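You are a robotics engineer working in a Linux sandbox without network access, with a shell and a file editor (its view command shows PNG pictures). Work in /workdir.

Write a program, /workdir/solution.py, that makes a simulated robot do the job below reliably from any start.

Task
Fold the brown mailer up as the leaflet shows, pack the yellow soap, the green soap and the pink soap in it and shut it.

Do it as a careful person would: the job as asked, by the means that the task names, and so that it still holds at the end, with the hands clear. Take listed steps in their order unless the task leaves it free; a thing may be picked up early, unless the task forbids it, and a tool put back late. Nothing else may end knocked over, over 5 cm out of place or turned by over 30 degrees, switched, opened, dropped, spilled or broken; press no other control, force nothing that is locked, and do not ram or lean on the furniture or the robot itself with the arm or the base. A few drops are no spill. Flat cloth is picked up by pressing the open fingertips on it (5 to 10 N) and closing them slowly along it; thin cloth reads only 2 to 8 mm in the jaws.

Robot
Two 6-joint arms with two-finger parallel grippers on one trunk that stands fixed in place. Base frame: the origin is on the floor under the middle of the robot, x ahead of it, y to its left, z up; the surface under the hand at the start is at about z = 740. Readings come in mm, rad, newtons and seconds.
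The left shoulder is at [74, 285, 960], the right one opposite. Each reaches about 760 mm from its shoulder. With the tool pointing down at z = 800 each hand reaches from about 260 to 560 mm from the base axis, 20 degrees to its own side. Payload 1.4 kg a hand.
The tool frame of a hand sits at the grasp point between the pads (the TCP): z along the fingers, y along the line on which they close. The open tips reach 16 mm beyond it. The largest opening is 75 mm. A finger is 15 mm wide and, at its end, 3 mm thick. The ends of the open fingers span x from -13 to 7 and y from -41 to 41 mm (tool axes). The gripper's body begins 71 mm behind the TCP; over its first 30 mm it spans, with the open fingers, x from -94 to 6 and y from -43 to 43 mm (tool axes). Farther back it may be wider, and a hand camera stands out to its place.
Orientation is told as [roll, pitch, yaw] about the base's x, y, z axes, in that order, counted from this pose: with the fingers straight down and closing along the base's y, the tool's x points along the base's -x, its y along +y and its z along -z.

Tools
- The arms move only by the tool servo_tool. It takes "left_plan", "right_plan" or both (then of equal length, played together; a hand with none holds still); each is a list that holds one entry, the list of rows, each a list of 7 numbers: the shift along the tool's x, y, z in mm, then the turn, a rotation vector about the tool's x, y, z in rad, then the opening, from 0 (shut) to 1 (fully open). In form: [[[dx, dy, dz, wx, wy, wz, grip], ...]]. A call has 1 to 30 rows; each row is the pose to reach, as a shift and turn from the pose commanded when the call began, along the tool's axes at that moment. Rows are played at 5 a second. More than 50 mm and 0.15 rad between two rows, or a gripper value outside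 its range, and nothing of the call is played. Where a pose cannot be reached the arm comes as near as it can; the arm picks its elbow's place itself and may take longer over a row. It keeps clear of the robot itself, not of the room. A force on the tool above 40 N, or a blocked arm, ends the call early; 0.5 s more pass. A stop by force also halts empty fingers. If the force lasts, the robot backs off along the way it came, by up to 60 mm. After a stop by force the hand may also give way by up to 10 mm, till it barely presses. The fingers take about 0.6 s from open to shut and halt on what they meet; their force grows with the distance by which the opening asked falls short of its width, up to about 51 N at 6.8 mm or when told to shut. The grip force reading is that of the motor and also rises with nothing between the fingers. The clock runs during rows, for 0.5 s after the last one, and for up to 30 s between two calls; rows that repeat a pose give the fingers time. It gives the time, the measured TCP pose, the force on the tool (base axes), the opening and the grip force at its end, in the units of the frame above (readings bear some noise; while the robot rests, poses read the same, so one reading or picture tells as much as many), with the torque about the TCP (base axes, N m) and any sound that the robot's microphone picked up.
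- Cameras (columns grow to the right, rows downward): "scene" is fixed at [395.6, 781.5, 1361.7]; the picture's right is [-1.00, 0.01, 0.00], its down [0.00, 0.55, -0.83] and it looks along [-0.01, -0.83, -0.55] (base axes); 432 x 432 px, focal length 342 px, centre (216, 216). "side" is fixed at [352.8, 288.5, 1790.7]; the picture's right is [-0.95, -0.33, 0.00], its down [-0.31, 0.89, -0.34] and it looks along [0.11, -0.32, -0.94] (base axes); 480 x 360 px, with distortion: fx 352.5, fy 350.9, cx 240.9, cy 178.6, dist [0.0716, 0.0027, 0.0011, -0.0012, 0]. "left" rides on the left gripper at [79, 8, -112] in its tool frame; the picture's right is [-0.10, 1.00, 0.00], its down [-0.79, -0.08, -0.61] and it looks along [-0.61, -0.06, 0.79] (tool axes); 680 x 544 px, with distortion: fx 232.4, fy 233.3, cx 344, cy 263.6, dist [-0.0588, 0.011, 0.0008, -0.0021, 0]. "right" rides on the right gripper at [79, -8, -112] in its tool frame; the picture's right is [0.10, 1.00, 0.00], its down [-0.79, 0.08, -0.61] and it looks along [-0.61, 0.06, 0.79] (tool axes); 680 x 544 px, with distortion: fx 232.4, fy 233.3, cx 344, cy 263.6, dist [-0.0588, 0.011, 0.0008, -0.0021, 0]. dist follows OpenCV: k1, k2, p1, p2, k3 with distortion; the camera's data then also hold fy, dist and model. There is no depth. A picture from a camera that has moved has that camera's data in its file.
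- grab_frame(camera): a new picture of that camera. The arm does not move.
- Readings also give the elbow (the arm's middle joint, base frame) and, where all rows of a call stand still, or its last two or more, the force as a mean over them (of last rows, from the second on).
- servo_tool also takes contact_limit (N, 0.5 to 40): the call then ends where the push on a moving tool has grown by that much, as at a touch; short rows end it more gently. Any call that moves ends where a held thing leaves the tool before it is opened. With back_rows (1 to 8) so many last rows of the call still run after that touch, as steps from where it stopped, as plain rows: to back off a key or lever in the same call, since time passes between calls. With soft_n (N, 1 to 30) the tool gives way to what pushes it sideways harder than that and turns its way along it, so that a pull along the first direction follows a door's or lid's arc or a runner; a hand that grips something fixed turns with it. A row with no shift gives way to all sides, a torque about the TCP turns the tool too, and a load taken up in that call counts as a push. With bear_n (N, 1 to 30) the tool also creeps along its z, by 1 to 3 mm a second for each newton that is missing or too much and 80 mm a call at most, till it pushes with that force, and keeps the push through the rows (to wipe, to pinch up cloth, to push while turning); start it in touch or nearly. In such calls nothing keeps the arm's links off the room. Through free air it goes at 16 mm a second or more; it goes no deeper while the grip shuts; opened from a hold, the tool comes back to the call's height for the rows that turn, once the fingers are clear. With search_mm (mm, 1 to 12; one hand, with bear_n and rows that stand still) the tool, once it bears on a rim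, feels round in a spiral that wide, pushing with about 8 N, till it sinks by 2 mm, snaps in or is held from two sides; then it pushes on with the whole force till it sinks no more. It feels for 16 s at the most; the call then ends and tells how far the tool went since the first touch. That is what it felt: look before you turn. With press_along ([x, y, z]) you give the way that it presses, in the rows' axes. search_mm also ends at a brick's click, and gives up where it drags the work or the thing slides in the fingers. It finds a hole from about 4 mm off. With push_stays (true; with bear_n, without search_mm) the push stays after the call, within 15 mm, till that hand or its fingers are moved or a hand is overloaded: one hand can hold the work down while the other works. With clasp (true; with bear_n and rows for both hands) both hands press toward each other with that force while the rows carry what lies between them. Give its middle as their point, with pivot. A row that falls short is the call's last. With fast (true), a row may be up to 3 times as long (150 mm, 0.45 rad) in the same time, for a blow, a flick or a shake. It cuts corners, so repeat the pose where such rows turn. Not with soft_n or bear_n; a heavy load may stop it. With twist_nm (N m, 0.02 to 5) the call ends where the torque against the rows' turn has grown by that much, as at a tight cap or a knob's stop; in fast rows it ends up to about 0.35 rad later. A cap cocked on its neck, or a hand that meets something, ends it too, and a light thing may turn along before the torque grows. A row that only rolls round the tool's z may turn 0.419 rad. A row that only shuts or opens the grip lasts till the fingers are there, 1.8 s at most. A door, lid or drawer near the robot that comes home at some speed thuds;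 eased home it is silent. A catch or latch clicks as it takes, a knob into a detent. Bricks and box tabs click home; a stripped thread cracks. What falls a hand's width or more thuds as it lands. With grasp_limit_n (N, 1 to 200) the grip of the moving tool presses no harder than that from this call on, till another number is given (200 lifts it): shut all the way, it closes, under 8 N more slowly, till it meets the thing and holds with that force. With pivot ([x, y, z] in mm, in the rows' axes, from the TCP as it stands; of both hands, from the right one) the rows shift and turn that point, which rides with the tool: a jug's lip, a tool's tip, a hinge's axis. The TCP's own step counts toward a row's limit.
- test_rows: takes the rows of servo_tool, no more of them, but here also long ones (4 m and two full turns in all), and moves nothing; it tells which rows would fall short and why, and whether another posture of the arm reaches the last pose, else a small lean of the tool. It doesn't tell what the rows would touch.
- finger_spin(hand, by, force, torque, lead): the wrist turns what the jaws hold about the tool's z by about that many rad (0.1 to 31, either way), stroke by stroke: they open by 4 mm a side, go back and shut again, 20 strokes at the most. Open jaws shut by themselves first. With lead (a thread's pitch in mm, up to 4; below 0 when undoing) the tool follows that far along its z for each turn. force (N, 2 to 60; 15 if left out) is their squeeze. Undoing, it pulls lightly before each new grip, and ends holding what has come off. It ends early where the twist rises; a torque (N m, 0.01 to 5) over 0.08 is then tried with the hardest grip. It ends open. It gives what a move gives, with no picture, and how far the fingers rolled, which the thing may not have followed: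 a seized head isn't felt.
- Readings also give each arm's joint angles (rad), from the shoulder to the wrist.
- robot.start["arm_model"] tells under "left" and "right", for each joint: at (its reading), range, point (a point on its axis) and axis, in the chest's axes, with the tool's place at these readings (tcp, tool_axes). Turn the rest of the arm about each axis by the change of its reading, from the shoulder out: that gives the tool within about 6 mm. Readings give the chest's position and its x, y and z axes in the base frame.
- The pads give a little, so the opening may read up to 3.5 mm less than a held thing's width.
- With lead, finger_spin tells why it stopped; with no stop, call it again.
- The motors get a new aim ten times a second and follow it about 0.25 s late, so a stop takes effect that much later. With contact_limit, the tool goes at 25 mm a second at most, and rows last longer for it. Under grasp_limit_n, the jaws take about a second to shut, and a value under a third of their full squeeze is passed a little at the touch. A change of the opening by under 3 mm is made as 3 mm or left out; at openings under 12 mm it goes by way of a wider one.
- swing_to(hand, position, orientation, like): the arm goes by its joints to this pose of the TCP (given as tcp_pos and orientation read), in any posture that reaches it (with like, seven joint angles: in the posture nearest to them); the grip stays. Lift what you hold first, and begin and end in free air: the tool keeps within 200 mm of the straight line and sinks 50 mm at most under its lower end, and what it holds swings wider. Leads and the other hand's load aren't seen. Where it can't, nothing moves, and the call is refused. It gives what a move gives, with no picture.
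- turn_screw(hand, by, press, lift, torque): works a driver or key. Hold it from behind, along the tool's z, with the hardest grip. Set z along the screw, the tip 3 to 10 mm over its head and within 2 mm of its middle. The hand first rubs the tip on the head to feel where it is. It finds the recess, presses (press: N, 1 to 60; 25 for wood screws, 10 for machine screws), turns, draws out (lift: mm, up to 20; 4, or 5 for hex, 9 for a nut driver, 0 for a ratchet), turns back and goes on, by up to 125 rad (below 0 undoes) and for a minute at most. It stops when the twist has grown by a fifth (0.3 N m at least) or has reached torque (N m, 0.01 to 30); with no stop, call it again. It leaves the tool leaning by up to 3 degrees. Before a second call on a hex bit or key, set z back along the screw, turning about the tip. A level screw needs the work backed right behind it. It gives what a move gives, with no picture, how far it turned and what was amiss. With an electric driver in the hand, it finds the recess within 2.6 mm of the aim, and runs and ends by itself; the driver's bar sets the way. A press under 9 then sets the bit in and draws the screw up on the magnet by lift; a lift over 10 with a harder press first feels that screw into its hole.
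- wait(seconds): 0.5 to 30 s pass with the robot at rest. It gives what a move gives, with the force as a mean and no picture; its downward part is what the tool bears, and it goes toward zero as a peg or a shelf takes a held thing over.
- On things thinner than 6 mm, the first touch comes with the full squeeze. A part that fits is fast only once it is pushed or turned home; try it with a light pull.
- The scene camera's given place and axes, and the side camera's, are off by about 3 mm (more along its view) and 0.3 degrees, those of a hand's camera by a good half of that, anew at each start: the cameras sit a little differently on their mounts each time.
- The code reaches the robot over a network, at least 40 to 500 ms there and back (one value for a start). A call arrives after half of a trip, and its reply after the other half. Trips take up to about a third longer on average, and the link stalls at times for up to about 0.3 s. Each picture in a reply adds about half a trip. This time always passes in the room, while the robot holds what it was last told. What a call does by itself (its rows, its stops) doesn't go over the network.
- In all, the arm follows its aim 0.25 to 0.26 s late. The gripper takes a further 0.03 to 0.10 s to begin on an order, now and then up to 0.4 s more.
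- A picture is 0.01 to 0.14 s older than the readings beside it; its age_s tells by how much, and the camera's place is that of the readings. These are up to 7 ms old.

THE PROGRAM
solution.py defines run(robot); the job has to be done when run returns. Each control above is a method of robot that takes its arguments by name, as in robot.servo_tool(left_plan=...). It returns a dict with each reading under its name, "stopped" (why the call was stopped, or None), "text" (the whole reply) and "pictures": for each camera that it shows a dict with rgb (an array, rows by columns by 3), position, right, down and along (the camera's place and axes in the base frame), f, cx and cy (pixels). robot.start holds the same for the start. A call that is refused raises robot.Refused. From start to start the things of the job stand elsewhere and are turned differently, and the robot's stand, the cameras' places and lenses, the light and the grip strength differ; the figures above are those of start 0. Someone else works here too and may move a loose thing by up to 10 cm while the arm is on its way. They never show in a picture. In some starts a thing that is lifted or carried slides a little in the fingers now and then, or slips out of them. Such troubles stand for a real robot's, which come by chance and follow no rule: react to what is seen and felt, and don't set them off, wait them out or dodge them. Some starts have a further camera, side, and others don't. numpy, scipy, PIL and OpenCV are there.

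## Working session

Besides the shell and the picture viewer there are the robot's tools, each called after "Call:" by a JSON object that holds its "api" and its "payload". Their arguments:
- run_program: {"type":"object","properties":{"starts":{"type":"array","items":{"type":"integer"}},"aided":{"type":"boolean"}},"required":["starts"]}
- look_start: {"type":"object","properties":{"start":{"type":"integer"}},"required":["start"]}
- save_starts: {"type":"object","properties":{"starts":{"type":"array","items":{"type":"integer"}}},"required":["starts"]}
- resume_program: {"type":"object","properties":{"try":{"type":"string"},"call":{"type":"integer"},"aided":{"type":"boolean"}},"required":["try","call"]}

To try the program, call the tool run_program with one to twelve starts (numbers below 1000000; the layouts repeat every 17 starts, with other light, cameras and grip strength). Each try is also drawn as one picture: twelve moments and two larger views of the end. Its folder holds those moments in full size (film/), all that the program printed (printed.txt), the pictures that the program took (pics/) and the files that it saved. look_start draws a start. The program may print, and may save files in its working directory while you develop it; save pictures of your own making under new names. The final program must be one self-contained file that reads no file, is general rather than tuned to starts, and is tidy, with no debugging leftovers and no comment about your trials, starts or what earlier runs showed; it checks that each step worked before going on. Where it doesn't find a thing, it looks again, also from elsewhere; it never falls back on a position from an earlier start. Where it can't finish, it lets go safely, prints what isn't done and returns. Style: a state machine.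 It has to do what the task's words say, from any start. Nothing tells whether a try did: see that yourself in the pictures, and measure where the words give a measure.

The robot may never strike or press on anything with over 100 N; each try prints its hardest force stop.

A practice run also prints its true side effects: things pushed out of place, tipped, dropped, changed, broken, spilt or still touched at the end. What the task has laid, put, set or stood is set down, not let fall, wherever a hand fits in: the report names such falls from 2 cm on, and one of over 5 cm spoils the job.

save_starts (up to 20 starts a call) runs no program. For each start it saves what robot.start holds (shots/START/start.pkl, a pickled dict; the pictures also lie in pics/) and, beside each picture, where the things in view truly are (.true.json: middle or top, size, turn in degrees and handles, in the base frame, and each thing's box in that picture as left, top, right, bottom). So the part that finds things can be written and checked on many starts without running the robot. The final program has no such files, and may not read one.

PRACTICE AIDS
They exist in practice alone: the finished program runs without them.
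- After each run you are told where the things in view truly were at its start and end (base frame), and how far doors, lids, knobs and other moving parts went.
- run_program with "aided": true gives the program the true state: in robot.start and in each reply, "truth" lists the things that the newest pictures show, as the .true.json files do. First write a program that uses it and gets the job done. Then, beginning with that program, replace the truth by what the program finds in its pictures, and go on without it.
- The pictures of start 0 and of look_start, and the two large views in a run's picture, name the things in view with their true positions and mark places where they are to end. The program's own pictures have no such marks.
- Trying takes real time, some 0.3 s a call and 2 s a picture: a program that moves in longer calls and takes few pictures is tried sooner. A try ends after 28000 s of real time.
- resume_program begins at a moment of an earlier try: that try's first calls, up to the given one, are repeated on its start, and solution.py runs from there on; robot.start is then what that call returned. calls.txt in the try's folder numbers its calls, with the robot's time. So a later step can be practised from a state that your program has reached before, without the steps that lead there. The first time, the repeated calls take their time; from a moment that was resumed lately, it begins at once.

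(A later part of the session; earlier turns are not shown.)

View /workdir/tmp/m.png

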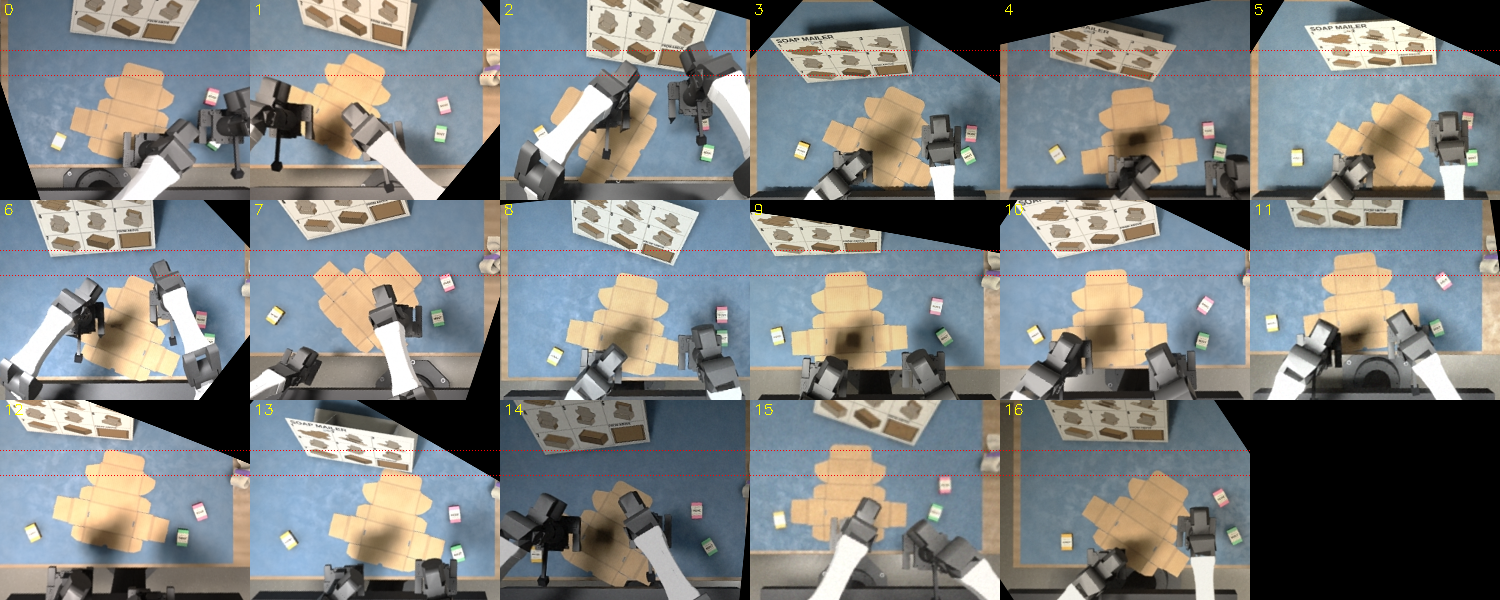

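```bash
cd /workdir; ls; ls dev; wc -l dev/*.py; cat dev/core.py
```

```text
dev
pics
runs
shots
solution.py
start0
tmp
tools.py
__pycache__
clear.pkl
core.py
dbg.py
dry.py
exp.py
job.py
lab.py
last.sh
model.py
ops.py
outline.py
plan.py
show.py
st_a.pkl
st_b.pkl
st_c.pkl
st_d.pkl
st_e.pkl
t1.py
t2.py
t3.py
t4.py
t5.py
t6.py
t7.py
t8.py
track.py
  208 dev/core.py
   29 dev/dbg.py
   40 dev/dry.py
   19 dev/exp.py
  107 dev/job.py
   73 dev/lab.py
   95 dev/model.py
   18 dev/ops.py
   46 dev/outline.py
   52 dev/plan.py
   11 dev/show.py
   12 dev/t1.py
   37 dev/t2.py
   18 dev/t3.py
   21 dev/t4.py
    8 dev/t5.py
   13 dev/t6.py
   12 dev/t7.py
   18 dev/t8.py
  156 dev/track.py
  993 total
import copy
import numpy as np, cv2
from scipy.spatial.transform import Rotation as Rot

R_DOWN = np.diag([-1.0, 1.0, -1.0])
EX, EY, EZ = np.eye(3)
rad, deg = np.radians, np.degrees

def vec(*a): return np.array(a, float)
def unit(v): return np.asarray(v, float) / np.linalg.norm(v)
def rotv(w):
    return cv2.Rodrigues(np.asarray(w, float).reshape(3))[0]
def logr(R): return Rot.from_matrix(R).as_rotvec()
def pose(R=None, p=(0, 0, 0)):
    T = np.eye(4)
    if R is not None: T[:3, :3] = R
    T[:3, 3] = p
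    return T
def inv(T): return pose(T[:3, :3].T, -T[:3, :3].T @ T[:3, 3])
def apply(T, P): return np.asarray(P, float) @ T[:3, :3].T + T[:3, 3]
def hinge(point, axis, ang):
    R = rotv(np.asarray(axis, float) * ang)
    return pose(R, np.asarray(point, float) - R @ np.asarray(point, float))
def from_rpy(o): return Rot.from_euler('xyz', o).as_matrix() @ R_DOWN
def to_rpy(R): return Rot.from_matrix(R @ R_DOWN.T).as_euler('xyz')
def between(A, B, t):
    return pose(A[:3, :3] @ rotv(t * logr(A[:3, :3].T @ B[:3, :3])), A[:3, 3] + t * (B[:3, 3] - A[:3, 3]))
def gap(A, B):
    return np.linalg.norm(A[:3, 3] - B[:3, 3]), np.linalg.norm(logr(A[:3, :3].T @ B[:3, :3]))

class Kin:
    USED = [0, 1, 3, 4, 5, 6]
    def __init__(s, m, chest=(0, 0, 960)):
        u = s.USED
        s.at = np.array(m['at'])[u]; s.lo, s.hi = np.array(m['range'])[u].T
        s.pt = np.array(m['point'])[u] + chest
        s.ax = np.array([unit(a) for a in np.array(m['axis'])[u]])
        U, _, V = np.linalg.svd(np.array(m['tool_axes']).T)
        s.T0 = pose(U @ V, np.array(m['tcp']) + chest)
    def chain(s, q):
        T = np.eye(4); P = []; A = []
        for i in range(6):
            P.append(apply(T, s.pt[i])); A.append(T[:3, :3] @ s.ax[i])
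            T = T @ hinge(s.pt[i], s.ax[i], q[i] - s.at[i])
        return T @ s.T0, np.array(P), np.array(A)
    def fk(s, q): return s.chain(q)[0]
    def ik(s, goal, q0, n=40):
        q = np.array(q0, float)
        for _ in range(n):
            T, P, A = s.chain(q)
            e = np.r_[goal[:3, 3] - T[:3, 3], 200 * logr(goal[:3, :3] @ T[:3, :3].T)]
            if np.linalg.norm(e) < 0.2: break
            J = np.vstack([np.cross(A, T[:3, 3] - P).T, 200 * A.T])
            d = np.linalg.solve(J.T @ J + 100 * np.eye(6), J.T @ e)
            q = np.clip(q + d * min(1, 0.4 / np.abs(d).max()), s.lo, s.hi)
        return q, np.linalg.norm(e)

def arm_ik(side, T):
    """Joint angles for a tool pose, and the least margin (rad) to a joint limit; None if out of reach."""
    sg = 1.0 if side == 'left' else -1.0
    x, z = T[:3, 0], T[:3, 2]
    w = T[:3, 3] - 44.0 * x - 166.3 * z - vec(60, 300 * sg, 960)
    az = np.arctan2(w[1], w[0])
    er, et = vec(np.cos(az), np.sin(az), 0), vec(-np.sin(az), np.cos(az), 0)
    d = unit(vec(z @ er, z[2]))
    r, h = np.hypot(w[0], w[1]) - 20 - 74 * d[0], w[2] - 74 * d[1]
    L1, L2, off = 264.0, np.hypot(245, 60), np.arctan2(60, 245)
    D = np.hypot(r, h)
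    if D > L1 + L2 - 1 or D < 60: return None, -1.0
    up = np.arctan2(h, r) + np.arccos((L1**2 + D**2 - L2**2) / (2 * L1 * D))
    inner = np.arccos((L1**2 + L2**2 - D**2) / (2 * L1 * L2))
    q2, q3 = np.pi / 2 - up, np.pi - inner + off
    q4 = (np.pi / 2 - q2 - q3) - np.arctan2(d[1], d[0])
    q4 = (q4 + np.pi) % (2 * np.pi) - np.pi
    lean = np.arcsin(np.clip(z @ et, -1, 1))
    a5 = -d[1] * er + d[0] * EZ
    roll = np.arctan2(np.cross(-a5, x) @ z, -a5 @ x)
    q = vec(-sg * az, q2, q3, q4, np.pi / 2 + sg * lean, -sg * roll)
    lo, hi = vec(-2.58, -1.53, 0.035, -1.535, 0.035, -2.059), vec(3.02, 2.06, 3.05, 1.535, 3.106, 2.059)
    return q, float(min((q - lo).min(), (hi - q).min(), q3 - off))

SIDES = ('left', 'right')

def arm_points(side, T):
    """Shoulder, elbow, knee and wrist, and the six joint axes; None if the pose is out of reach."""
    q, _ = arm_ik(side, T)
    if q is None: return None
    sg = 1.0 if side == 'left' else -1.0
    er = vec(np.cos(q[0]), -sg * np.sin(q[0]), 0)
    shoulder = vec(60, 300 * sg, 960) + 20 * er
    elbow = shoulder + 264 * (np.sin(q[1]) * er + np.cos(q[1]) * EZ)
    a = np.pi / 2 - q[1] - q[2] - q[3]
    wrist = apply(T, (-44, 0, -166.3)); knee = wrist - 74 * (np.cos(a) * er + np.sin(a) * EZ)
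    et = np.cross(EZ, er)
    return np.array([shoulder - 20 * er, shoulder, elbow, knee, wrist, wrist]), np.array([EZ, et, et, et, np.cos(a) * EZ - np.sin(a) * er, T[:3, 2]])

STIFF = vec(330, 600, 400, 25, 13, 14) * 1000   # N mm a rad, of the six joints

def leaning(side, T, force, point):
    """The pose to command so that the tool stays at T while it pushes with that force at that point of itself."""
    joints = arm_points(side, T)
    if joints is None: return T
    P, A = joints
    turn = np.cross(A, apply(T, point) - P) @ force / STIFF
    for p, a, t in zip(P[::-1], A[::-1], turn[::-1]): T = hinge(p, a, t) @ T
    return T

def arm_balls(side, T, width=75.0):
    """The arm as balls (x, y, z, radius), or None if the pose is out of reach."""
    joints = arm_points(side, T)
    if joints is None: return None
    sg = 1.0 if side == 'left' else -1.0
    (_, _, elbow, knee, wrist, _), out = joints[0], joints[1][4]
    w = width / 2
    hand = [(-44, 0, -115, 35), (88, 8 * sg, -118, 21), (35, 0, -120, 12)]
    for s in (-1, 1):
        hand += [(0, s * w, 6, 12), (-10, s * (w + 4), -16, 18), (-22, s * (w + 10), -42, 24), (-72, s * (w + 8), -62, 20),
                 (-72, s * 22, -78, 28), (-14, s * 22, -78, 28)]
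    hand = np.array(hand, float); hand[:, :3] = apply(T, hand[:, :3])
    arm = [(*wrist, 37), (*(wrist + 66 * out), 37), (*(wrist + 33 * out), 37), (*knee, 53)]
    arm += [(*(knee + t * (elbow - knee)), 40) for t in (0.25, 0.5, 0.75)]
    return np.vstack([hand, arm])

def body_gap(A):
    """How far the balls keep from the plate that carries the arms."""
    if A is None: return -999.0
    d = np.maximum(np.abs(A[:, :3] - (0, 0, 866)) - (146, 420, 26), 0)
    return float((np.linalg.norm(d, axis=1) - A[:, 3]).min())

def balls_gap(A, B):
    if A is None or B is None: return -999.0
    return float((np.linalg.norm(A[:, None, :3] - B[None, :, :3], axis=2) - A[:, None, 3] - B[None, :, 3]).min())

class Cam:
    def __init__(s, d):
        s.rgb = d.get('rgb'); s.p = np.array(d['position'], float)
        U, _, V = np.linalg.svd(np.array([d['right'], d['down'], d['along']], float).T)
        s.R = U @ V
        s.f = vec(d['f'], d.get('fy', d['f'])); s.c = vec(d['cx'], d['cy'])
        s.dist = np.array(d.get('dist', [0] * 5), float)
    def placed(s, T):
        c = copy.copy(s); c.R, c.p = T[:3, :3].copy(), T[:3, 3].copy()
        return c
    def project(s, P):
        Q = (np.asarray(P, float) - s.p) @ s.R
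        z = np.maximum(Q[..., 2], 1e-3)
        x, y = Q[..., 0] / z, Q[..., 1] / z
        k1, k2, p1, p2, k3 = s.dist
        r2 = np.minimum(x * x + y * y, 9)
        k = 1 + r2 * (k1 + r2 * (k2 + r2 * k3))
        return np.stack([x * k + 2 * p1 * x * y + p2 * (r2 + 2 * x * x), y * k + p1 * (r2 + 2 * y * y) + 2 * p2 * x * y], -1) * s.f + s.c
    def rays(s, uv):
        K = np.array([[s.f[0], 0, s.c[0]], [0, s.f[1], s.c[1]], [0, 0, 1]])
        n = cv2.undistortPointsIter(np.asarray(uv, float).reshape(-1, 1, 2), K, s.dist, None, None, (3, 20, 1e-6)).reshape(-1, 2)
        return np.c_[n, np.ones(len(n))] @ s.R.T
    def on_plane(s, uv, z):
        d = s.rays(uv)
        return s.p + d * ((z - s.p[2]) / d[:, 2:])

class Rig:
    def __init__(s, robot):
        s.robot = robot; s.take(robot.start)
        s.cmd = {h: s.tcp(h) for h in SIDES}
        s.grip = {h: min(1.0, s.last[h + '_gripper_width'] / 74.9) for h in SIDES}
    def take(s, r):
        if 'left_tcp_pos' in r: s.last = r
        if 'truth' in r: s.truth = {t['name'].replace('brown mailer ', ''): t for t in r['truth']}
        return r
    def tcp(s, h): return pose(from_rpy(s.last[h + '_orientation']), s.last[h + '_tcp_pos'])
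    def force(s, h): return np.array(s.last.get(h + '_mean force', s.last[h + '_wrist_force']))
    def width(s, h): return s.last[h + '_gripper_width']
    def wait(s, t=0.5): return s.take(s.robot.wait(seconds=t))
    def snap(s, name): return Cam(s.take(s.robot.grab_frame(camera=name))['pictures'][name])
    def swing(s, h, T):
        q, _ = arm_ik(h, T)
        r = s.take(s.robot.swing_to(hand=h, position=T[:3, 3].tolist(), orientation=to_rpy(T[:3, :3]).tolist(), like=np.insert(q, 2, 0).tolist()))
        s.cmd[h] = T.copy()
        return r
    def rows(s, plans, **kw):
        n = max(len(p) for p in plans.values())
        for k in range(0, n, 30):
            args = {}
            for h, p in plans.items():
                p = (p + [p[-1]] * n)[k:min(n, k + 30)]
                B = inv(s.cmd[h])
                args[h + '_plan'] = [[[*map(float, (B @ T)[:3, 3]), *map(float, logr((B @ T)[:3, :3])), float(g)] for T, g in p]]
            r = s.take(s.robot.servo_tool(**args, **kw))
            for h, p in plans.items():
                s.cmd[h], s.grip[h] = p[min(len(p), k + 30) - 1]
                if r['stopped'] or h + ' hand out of reach' in r['text']: s.cmd[h] = s.tcp(h)
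            if r['stopped'] or 'hand out of reach' in r['text']: break
        return r
    def path(s, h, goals, grip=None, step=30.0, turn=0.13, hold=0):
        g = s.grip[h] if grip is None else grip
        out = []; A = s.cmd[h]
        for B in (goals if isinstance(goals, list) else [goals]):
            d, a = gap(A, B)
            n = max(1, int(np.ceil(max(d / step, a / turn) - 1e-6)))
            out += [(between(A, B, (i + 1) / n), g) for i in range(n)]
            A = B
        return out + [out[-1]] * hold
    def go(s, h, goals, grip=None, step=30.0, turn=0.13, hold=0, **kw):
        return s.rows({h: s.path(h, goals, grip, step, turn, hold)}, **kw)
    def jaws(s, h, g, **kw): return s.rows({h: [(s.cmd[h], g)]}, **kw)

def tool(p, z=(0, 0, -1), x=(-1, 0, 0)):
    z = unit(z); x = np.asarray(x, float); x = unit(x - (x @ z) * z)
    return pose(np.c_[x, np.cross(z, x), z], p)
```

```bash
cd /workdir; cat dev/model.py dev/lab.py dev/job.py dev/ops.py dev/exp.py
```

```text
from core import *
from scipy.spatial import ConvexHull

HALF = 1.5          # half the card's thickness

def _mirror(pts): return pts + [(-x, y) for x, y in reversed(pts)]
def _panels():
    tuck = [(83, 214.1), (83, 251), (81.3, 259.4), (76.6, 266.6), (69.4, 271.3), (61, 273)]
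    P = {'base': (None, None, None, [(98.3, -51.5), (98.3, 51.5), (-98.3, 51.5), (-98.3, -51.5)]),
         'front': ('base', (0, -51.5), (-1, 0), _mirror([(95, -51.5), (95, -115.5), (12, -115.5), (10, -109), (5, -104.8)])),
         'back': ('base', (0, 51.5), (1, 0), _mirror([(95, 51.5), (95, 114.8)])),
         'lid': ('back', (0, 114.8), (1, 0), _mirror([(86.5, 114.8), (86.5, 214.1)])),
         'tuck': ('lid', (0, 214.1), (1, 0), _mirror(tuck))}
    ear = [(95, 55.5), (139, 55.5), (143.2, 60), (143.2, 97), (117.5, 111.5), (95, 112.8)]
    wing = [(86.5, 117.7), (95, 118.7), (103, 121.3), (112, 126.5), (122, 135), (132, 147), (141, 160), (141, 189.5), (86.5, 209)]
    for s, k in ((-1, 'L'), (1, 'R')):
        side = lambda pts, f=1: [(s * x, f * y) for x, y in pts]
        both = lambda pts: side(pts) + side(pts[::-1], -1)
        ax = (0, -s)
        P['fear' + k] = ('front', (s * 95, 0), ax, side(ear, -1))
        P['bear' + k] = ('back', (s * 95, 0), ax, side(ear))
        P['wing' + k] = ('lid', (s * 86.5, 0), ax, side(wing))
        P['outer' + k] = ('base', (s * 98.3, 0), ax, both([(98.3, 53.4), (161.3, 53.4)]))
        P['top' + k] = ('outer' + k, (s * 161.3, 0), ax, both([(161.3, 49.4), (168.1, 49.2)]))
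        P['inner' + k] = ('top' + k, (s * 168.1, 0), ax, both([(168.1, 49.2), (230.5, 46.6)]))
    return P

PANELS = _panels()
NAMES = list(PANELS)
IDX = {n: i for i, n in enumerate(NAMES)}
PARENT = [IDX.get(PANELS[n][0], -1) for n in NAMES]
PIVOT = np.array([(*(PANELS[n][1] or (0, 0)), 0) for n in NAMES], float)
AXIS = np.array([(*(PANELS[n][2] or (0, 0)), 0) for n in NAMES], float)
POLY = [np.array([(x, y, 0) for x, y in PANELS[n][3]], float) for n in NAMES]
MOVES = np.eye(len(NAMES), dtype=bool)      # MOVES[i, j]: hinge j moves panel i
for _i, _p in enumerate(PARENT):
    if _p >= 0: MOVES[_i] |= MOVES[_p]
ATLAS = np.full((840, 1000), 255, np.uint8)  # panel number at each half millimetre of the flat blank
for _i, _p in enumerate(POLY):
    cv2.fillPoly(ATLAS, [np.round((_p[:, :2] + (250, 130)) * 32).astype(np.int32)], _i, shift=4)

def panel_at(P):
    u = np.clip(np.round((P[..., 0] + 250) * 2), 0, 999).astype(int)
    v = np.clip(np.round((P[..., 1] + 130) * 2), 0, 839).astype(int)
    return ATLAS[v, u]

def _samples(step=4.0):
    """Points on the panels' rims: place, outward normal, panel, and the hinge it lies on (0 for a cut edge)."""
    out = []
    for i, poly in enumerate(POLY):
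        for a, b in zip(poly, np.roll(poly, -1, 0)):
            n = max(1, int(round(np.linalg.norm(b - a) / step)))
            o = np.cross(unit(b - a), EZ)
            if panel_at((a + b) / 2 - o) != i: o = -o
            for t in (np.arange(n) + 0.5) / n:
                p = a + t * (b - a); j = int(panel_at(p + 1.2 * o))
                if j == 255 or (PARENT[j] != i and PARENT[i] != j): out.append((*p, *o, i, 0))
                elif PARENT[j] == i: out.append((*p, *o, i, j))
    for s in (-1, 1):
        for y in (-7, -2.4, 2.4, 7):
            out += [(s * 89.2, y, 0, s, 0, 0, 0, 0), (s * 94.2, y, 0, -s, 0, 0, 0, 0)]
        out += [(s * 91.7, 11, 0, 0, -1, 0, 0, 0), (s * 91.7, -11, 0, 0, 1, 0, 0, 0)]
    out = np.array(out)
    return out[:, :3], out[:, 3:6], out[:, 6].astype(int), out[:, 7].astype(int)
RIM_P, RIM_OUT, RIM_PANEL, RIM_HINGE = _samples()

def frames(T, ang):
    F = [T]
    for i in range(1, len(NAMES)):
        F.append(F[PARENT[i]] @ hinge(PIVOT[i], AXIS[i], ang[i]))
    return np.array(F)

def cast(F, eye, P):
    """For rays from eye through P: the nearest panel met (-1: none) and where (1 = at P)."""
    R, t = F[:, :3, :3], F[:, :3, 3]
    e = np.einsum('kji,kj->ki', R, eye - t)
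    d = np.einsum('kji,nj->kni', R, P - eye)
    s = -e[:, None, 2] / np.where(np.abs(d[..., 2]) < 1e-9, 1e-9, d[..., 2])
    hit = (panel_at(e[:, None] + s[..., None] * d) == np.arange(len(F))[:, None]) & (s > 0)
    return np.where(hit, s, np.inf)

def hand_parts(width):
    """Convex pieces of a gripper, as corner points in its tool frame."""
    box = lambda x, y, z: np.array([(a, b, c) for a in x for b in y for c in z], float)
    ring = lambda r, z: np.array([(-44 + r * np.cos(a), r * np.sin(a), c) for a in np.arange(12) * np.pi / 6 for c in z])
    parts = []
    for s in (-1, 1):
        w = s * width / 2
        neck = box((-25.5, 6.8), (w, w + 7.2 * s), [-12])
        parts.append(np.vstack([box((-3.5, 6.5), (w, w + 2.2 * s), [16.5]), box((-13, 6.6), (w, w + 4 * s), [6]), neck]))
        parts.append(np.vstack([neck, box((-55, 7), (w, w + 22 * s), [-47]), box((-62, 7), (w, w + 24 * s), [-60])]))
        parts.append(np.vstack([box((-55, -50), (w, w + 20 * s), [-46]), box((-94, -50), (w, w + 22 * s), (-58, -72))]))
        parts.append(box((-94, 7), (w - 30 * s, w + 25 * s), (-59, -73)))
    parts += [box((-94, 7), (-44, 44), (-72, -92)), ring(31, (-92, -215)), box((-20, 90), (-14, 14), (-124, -100))]
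    return parts
from dbg import *
TIP=vec(1.5,0,18)
def tipose(p,z=(0,0,-1),x=(0,-1,0),tip=TIP):
    T=tool(p,z,x); T[:3,3]-=T[:3,:3]@tip; return T
def lean(az,tilt):
    """tool z that points down, tilted by tilt degrees toward azimuth az (box frame, 0=+X, 90=+Y)"""
    return vec(np.sin(rad(tilt))*np.cos(rad(az)),np.sin(rad(tilt))*np.sin(rad(az)),-np.cos(rad(tilt)))
class Lab(Rig):
    def __init__(s,robot):
        s.ang=np.zeros(NH); s.M=None; s.n=0; s.calls=0; s.rec=[]
        super().__init__(robot); s.fix={h:np.eye(4) for h in SIDES}; s.sag={h:np.eye(4) for h in SIDES}; s.shots=[]; s.mount={h:nominal_mount(h) for h in SIDES}
    def take(s,r):
        super().take(r); s.calls+=1
        for line in r['text'].split('\n'):
            if not line.startswith(('stops so','left_','right_','time_s','chest','taken','left joints allow','right joints allow')) or 'short' in line: log('   >',line)
        if 'truth' in r:
            T,s.ang=true_state(s.truth,s.ang)
            if T is not None: s.M=T
        return r
    def rows(s,plans,**kw):
        r=super().rows(plans,**kw)
        if 'left_joint angles' in r:
            s.rec.append(dict(cmd=dict(s.cmd),kw=kw,moved=list(plans),**{k:v for k,v in r.items() if k not in ('truth','pictures')})); pickle.dump(s.rec,open('rec.pkl','wb'))
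        return r
    def dump(s,name):
        pickle.dump((s.cmd,s.grip,s.fix,s.ang,s.M,s.mount,s.calls,s.sag),open(f'/workdir/dev/st_{name}.pkl','wb')); log('DUMP',name,'call',s.calls-1+getattr(s,'c0',0))
    def load(s,name): s.mleft=s.mright=1; s.cmd,s.grip,s.fix,s.ang,s.M,s.mount,s.calls,s.sag=pickle.load(open(f'/workdir/dev/st_{name}.pkl','rb'))
    def W(s,h,T): return [s.W(h,t) for t in T] if isinstance(T,list) else s.sagged(h,inv(s.fix[h])@s.M@T)
    def sagged(s,h,T): return pose(s.sag[h][:3,:3]@T[:3,:3],T[:3,3]+s.sag[h][:3,3])
    def settle(s,h): T=s.tcp(h); s.sag[h]=pose(s.cmd[h][:3,:3]@T[:3,:3].T,s.cmd[h][:3,3]-T[:3,3])
    def where(s,h,tip=TIP): return apply(inv(s.M)@s.fix[h]@s.tcp(h),tip)
    def hands(s): return {h:(s.tcp(h),s.width(h),s.fix[h]) for h in SIDES}
    def to(s,h,T,**k):
        G=s.W(h,T)
        for t in (G if isinstance(G,list) else [G]):
            if arm_ik(h,t)[1]<0: log('  unreachable',h,apply(inv(s.M),t[:3,3]),arm_ik(h,t))
        r=s.go(h,G,**k)
        return r
    def view(s,name):
        c=s.snap(name)
        if name in SIDES:
            if s.width(name)>74 and not getattr(s,'m'+name,0):
                m,q=find_mount(name,c,s.width(name)); log('  mount',name,m[:3,3],round(q,2))
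                if q>.6: s.mount[name]=m; setattr(s,'m'+name,1)
            c=c.placed(s.tcp(name)@s.mount[name])
        return View(c,s.hands(),name if name in SIDES else None,s.fix.get(name))
    def calib(s,h,big=False):
        v=s.view(h)
        r=fit([v],s.M,s.ang,np.zeros(6),np.zeros(NH),[[5,5,5,.06,.06,.06] if big else [3,3,3,.025,.025,.025]],(24,16,10,6,4,3) if big else (12,8,5,3))
        s.fix[h]=v.fix
        log('  calib',h,r['x'][-6:-3],deg(r['x'][-3:]),'hit',r['hit'].sum().round(),'/',r['seen'].sum())
        s.keep(v); return v
    def keep(s,v):
        imsave(f'v{s.n:02d}.png',overlay(v,s.M,s.ang,1)); s.n+=1
    def pic(s,*names):
        for n in names: s.keep(s.view(n))
    def say(s,tag,*hs):
        log(tag,' '.join(f"{h[0]}:{s.where(h)} F{s.M[:3,:3].T@s.force(h)} w{s.width(h):.1f}" for h in hs),'|',tstr(s.truth))
    def pin(s,h,p,z=(0,0,-1),x=(0,-1,0),n=8):
        s.to(h,tipose([p[0],p[1],6],z,x),grip=0)
        kw={} 
        r=s.rows({h:[(s.cmd[h],0)]*8},bear_n=n,push_stays=True,press_along=(s.cmd[h][:3,:3].T@vec(0,0,-1)).tolist())
        s.cmd[h]=s.tcp(h)
        return r
    def ts(s): return ' '.join(x for x in tstr(s.truth).split() if not x.endswith('=0') and not x.endswith('=-0'))
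    def rep(s,tag,h,tip=TIP):
        s.calib(h); log(tag,h[0],s.where(h,tip),'F',s.M[:3,:3].T@s.force(h),'w',s.width(h),s.ts())
    def park(s,h):
        sg=1 if h=='left' else -1
        s.go(h,tool([300,330*sg,960],x=(-1,0,0)),step=45)
M0=pose(rotv(EZ*rad(-105)),(371,-9,741.5))
def check(L,R,wl=0,wr=30,M=M0):
    A=arm_balls('left',M@L,wl); print('L',deg(arm_ik('left',M@L)[1]),[(round(deg(arm_ik('right',M@r)[1])),round(balls_gap(A,arm_balls('right',M@r,wr))),round(body_gap(arm_balls('right',M@r,wr)))) for r in R])
from lab import *
HAND={1:'right',-1:'left'}
def side(s,T):
    """A pose that was laid out for the right hand, mirrored for the left if s<0."""
    if isinstance(T,list): return [side(s,t) for t in T]
    return T if s>0 else np.diag([-1.,1,1,1])@T@np.diag([1.,-1,1,1])
def up(T,dz,dx=0,dy=0): return pose(None,(dx,dy,dz))@T
FWD=(0,-1,0); OUT=(1,0,0)
def pad(w): return vec(1.5,-w/2,18)       # tip of the outer finger of the right hand, camera to the front
class Job(Lab):
    def __init__(s,robot):
        super().__init__(robot); s.data=[]; s.dry=type(robot).__name__=='Fake'
        if s.dry: robot.job=s
    def mv(s,sd,T,grip=None,step=45,turn=0.14,**k):
        return s.to(HAND[sd],side(sd,T),grip=None if grip is None else grip/75,step=step,turn=turn,**k)
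    def here(s,sd):
        h=HAND[sd]; T=s.cmd[h]; S=s.sag[h]
        return side(sd,inv(s.M)@s.fix[h]@pose(S[:3,:3].T@T[:3,:3],T[:3,3]-S[:3,3]))
    def push(s,sd,T,F,tip=TIP):
        """Laid-out pose -> the pose to ask for so that the tool pushes with F there."""
        m=vec(sd,1,1)
        return side(sd,inv(s.M)@leaning(HAND[sd],s.M@side(sd,T),s.M[:3,:3]@(m*F),vec(1,sd,1)*tip))
    def real(s,sd): return side(sd,inv(s.M)@s.fix[HAND[sd]]@s.tcp(HAND[sd]))
    def expect(s,**k):
        if s.dry:
            for n,v in k.items(): s.ang[IDX[n]]=rad(v)
    def note(s,tag):
        if s.dry: s.robot.tag=tag
        else: log(f"== {tag} t={s.last['time_s']:.0f} call={s.calls-1}")
    def look(s,sd,tag='',big=False,tip=TIP,free=False):
        if s.dry: return
        h=HAND[sd]
        if free: s.settle(h)
        v=s.view(h); before=s.fix[h].copy()
        r=fit([v],s.M,s.ang,np.zeros(6),np.zeros(NH),[[5,5,5,.06,.06,.06] if big else [3,3,3,.025,.025,.025]],(24,16,10,6,4,3) if big else (12,8,5,3))
        s.fix[h]=v.fix; s.keep(v)
        pickle.dump(dict(h=h,cam=v.cam,hands=s.hands(),before=before,M=s.M,ang=s.ang,truth=s.truth,tag=tag),open(f'd{s.n-1:02d}.pkl','wb'))
        log(f'v{s.n-1:02d}',tag,h[0],apply(s.real(sd),tip),'F',s.M[:3,:3].T@s.force(h),f'w{s.width(h):.0f}',f"hit{r['hit'].sum()/max(1,r['seen'].sum()):.2f}",'d',np.linalg.norm(r['x'][-6:-3]).round(1),*(['sag',s.sag[h][:3,3]] if free else []),s.ts())
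    def stay(s,t):
        if not s.dry: s.wait(t)
    # ---- holding
    def pinpose(s,x,y,tilt=30): return tipose([x,y,1.5],lean(180,tilt),OUT,vec(5,0,17))
    def pin(s,sd,x,y,w=60,depth=11,tilt=30,via=[]):
        T=s.pinpose(x,y,tilt)
        s.mv(sd,via+[up(T,14)],grip=w)
        s.mv(sd,up(T,-depth),step=9)
    def unpin(s,sd,dz=16): return [up(s.real(sd),dz)]
    def drag(s,sd,goal):
        """The hand is pinning lightly: slide the blank to goal."""
        h=HAND[sd]; want=goal@inv(s.M)@s.fix[h]@s.tcp(h); want=inv(s.fix[h])@want
        press=s.cmd[h][2,3]-s.tcp(h)[2,3]
        s.go(h,up(want,press),step=20,turn=0.08)
        if s.dry: s.M=goal
    # ---- walls
    def pry(s,sd,y,hinge_x=95,L=48.2,to=54,name=None):
        P=lambda x,z: tipose([x,y,z],lean(180,10),FWD,pad(30))
        x0=hinge_x+L
        s.mv(sd,P(x0+5,25),grip=30); s.look(sd,'pry',tip=pad(30))
        s.mv(sd,[P(x0+4,4),P(x0+4,-4),P(x0-15,-4)],step=7)
        s.mv(sd,[P(hinge_x+(L-16)*np.cos(rad(a)),(L-3.5)*np.sin(rad(a))-1) for a in np.arange(0,to+1,4.5)],step=8)
        s.look(sd,'pried',tip=pad(30))
        s.mv(sd,up(s.real(sd),8,22))
    def rod(s,e,a,x,r=45,off=0,tilt=56,az=180):
        p=apply(hinge((0,e*51.5,0),e*EX,rad(a)),(x,e*(51.5+r),-off))
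        return tipose(p,lean(az,tilt),FWD)
    def overfold(s,sd,e,to=146,via=[]):
        w='back' if e>0 else 'front'; s.note(w+' over')
        R=lambda a,x,r=45,off=6: s.rod(e,a,x,r=r,off=off,az=180 if e>0 else np.interp(a,[50,130],[180,150]))
        s.mv(sd,via+[R(28,170,34)],grip=0); s.look(sd,'rod')
        s.mv(sd,[R(28,110,34),R(33,84,34),R(55,80,36),R(75,78,40)]+[R(a,76) for a in np.linspace(95,to,5)],step=14)
        s.expect(**{w:to}); s.look(sd,w+' over'); s.stay(5)
        s.mv(sd,[R(a,76) for a in np.arange(to,74,-15)]+[R(72,180,off=10)],step=25); s.expect(**{w:88}); s.look(sd,w+' set')
    def start(s):
        s.note('start')
        s.rows({h:s.path(h,tool([300,sg*300,940]),step=45) for h,sg in (('left',1),('right',-1))})
        s.mv(-1,up(s.pinpose(0,0),90)); s.look(-1,'first',True)
        s.pin(-1,0,0,75,5)
        s.drag(-1,pose(rotv(EZ*rad(-90)),(s.M[0,3]-5,10,741.5))); s.look(-1,'dragged',True)
    def back1(s):
        s.note('back1')
        s.pin(-1,60,70,via=s.unpin(-1)); s.look(-1,'pinned')
        s.mv(1,tipose([150,72,90],x=FWD)); s.look(1,'first',True)
        s.pry(1,72); s.expect(bearR=20)
        s.pin(-1,70,-15,50,via=s.unpin(-1),tilt=35)
    def lift(s,sd,e):
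        w='back' if e>0 else 'front'; ear=w[0]+'earR'; s.note(w+' lift')
        R=lambda *a,**k: s.rod(e,*a,r=30 if e>0 else 40,**k)
        s.mv(sd,[up(R(0,165),25)],grip=0); s.look(sd,'rod')
        s.mv(sd,[R(0,155,off=-2),R(0,104,off=-2)],step=12); s.expect(**{ear:35})
        s.mv(sd,[R(a,x,off=o) for a,x,o in ((12,98,0),(25,88,3),(40,80,5),(55,78,7),(70,78,8),(85,78,8))],step=12)
        s.expect(**{w:80,ear:15}); s.look(sd,w+' up'); s.stay(2)
        s.mv(sd,[R(85,170,off=12)]); s.expect(**{w:43}); s.look(sd,w+' set')
    def outward(s):
        s.note('outward')
        if s.M[0,3]<350:
            s.mv(-1,up(s.here(-1),6))
            s.drag(-1,pose(rotv(EZ*rad(-90)),(358,10,741.5))); s.look(-1,'dragged',True)
    def front1(s):
        s.note('front1')
        s.pin(-1,60,-70,via=s.unpin(-1))
        s.mv(1,[tipose([175,0,50],lean(180,30),FWD)])
        s.pry(1,-72); s.expect(fearR=20)
        s.pin(-1,70,10,50,via=s.unpin(-1),tilt=35)
    def walls2(s):
        s.note('walls2')
        s.pin(-1,200,0,75,via=s.unpin(-1,25),depth=13); s.look(-1,'pin2')
        s.overfold(1,1,via=[s.rod(1,0,195,r=-60,off=-35),s.rod(1,28,195,34)]); s.overfold(1,-1,via=[s.rod(1,40,195),s.rod(-1,28,195,34)])
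from job import *
c,n=lambda a:np.cos(rad(a)),lambda a:np.sin(rad(a))
def pin(s,sd,x,y,w,tilt=30,lift=True,f=20):
    T=s.pinpose(x,y,tilt)
    s.mv(sd,(s.unpin(sd,22) if lift else [])+[up(T,12)],grip=w); s.look(sd,'near',True,free=True)
    s.mv(sd,[up(T,0),between(up(T,-f/2),s.push(sd,T,vec(0,0,-f)),.5)],step=9); s.look(sd,'pinned')
def ear(s,sd,e,first=False):
    y=e*76; name=('bear' if e>0 else 'fear')+'R'; s.note(name); tip=pad(30)
    P=lambda x,z,F=(0,0,0): s.push(sd,tipose([x,y,z],lean(180,10),FWD,tip),vec(*F),tip)
    s.mv(sd,P(150,70),grip=75 if first else 30)
    if first: s.look(sd,'first',True,free=True)
    s.mv(sd,P(149,16),grip=30); s.look(sd,'pry',tip=tip,free=True)
    s.mv(sd,[P(148,3),P(148,-1,(0,0,-4)),P(143,-1,(-6,0,-4))],step=7)
    s.mv(sd,[P(95+48*c(a),48*n(a)-2+a/30,(-6+3*n(a),0,1.5*c(a))) for a in np.arange(6,73,6)],step=8); s.look(sd,'60',tip=tip)
    E=lambda a,l,f: P(95+l*c(a)+1.5*n(a),l*n(a)-1.5*c(a),(-f*n(a),0,f*c(a)))
    s.mv(sd,[E(76,41,2),E(85,36,2.5),E(100,36,2.5),E(115,36,3),E(130,36,3)],step=12); s.look(sd,'130',tip=tip)
    s.mv(sd,[E(a,36,4) for a in (145,160,170)],step=12); s.look(sd,'170',tip=tip)
    s.stay(4); s.mv(sd,[P(62,30),P(75,65)]); s.expect(**{name:95}); s.look(sd,'off',tip=tip,free=True)
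from ops import *
def body(s):
    tip=TIP; P=lambda x,z,F=(0,0,0): s.push(1,tipose([x,-76,z],lean(180,25),FWD),vec(*F))
    s.mv(1,[P(110,65),P(155,40),P(155,10)],grip=0); s.look(1,'closed',free=True)
    E=lambda a,l,f: P(95+l*c(a)+4*n(a),l*n(a)-3*c(a),(-f*n(a),0,f*c(a)))
    s.mv(1,[P(135,9),E(35,34,1),E(55,33,2),E(75,34,2),E(100,36,2.5),E(130,36,3),E(150,36,4),E(168,36,4)],step=12); s.look(1,'170'); s.stay(3)
    s.mv(1,[P(62,30),P(75,70)]); s.expect(fearR=100); s.look(1,'off',free=True)
    pin(s,-1,10,0,60,35); s.note('back')
    def G(a,tilt,F=0,rad_=0,l=42,r=40,x=95):
        B=hinge((0,51.5,0),EX,rad(a)); p=apply(B,(x,51.5+r,l)); u=unit(p-(x,51.5,0)); t=np.cross(EX,u)
        return s.push(1,tipose(p,lean(90,tilt),FWD,vec(1.5,0,11)),F*t-rad_*u,vec(1.5,0,11))
    s.mv(1,[G(0,0,l=75,x=86)],grip=30); s.look(1,'above',free=True)
    s.mv(1,[G(0,0,x=88),G(0,0,x=94)],step=12); s.mv(1,G(0,0,x=94),grip=0,grasp_limit_n=7); s.look(1,'grip'); s.dump('b')
    for A in ([8,16,24],[32,40,48],[56,64,72],[80,88,95]):
        s.mv(1,[G(a,min(32,a*.7),(7+.43*a)*.1+1,2) for a in A],step=15); s.expect(back=A[-1]); s.look(1,f'a{A[-1]}')
    s.stay(5); s.pic('scene')
    s.mv(1,s.real(1),grip=25); s.expect(back=55); s.mv(1,up(s.real(1),35,0,-20)); s.look(1,'free',free=True); s.pic('scene'); s.dump('c')
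def run(robot):
    s=Job(robot); s.load('a'); body(s)
```

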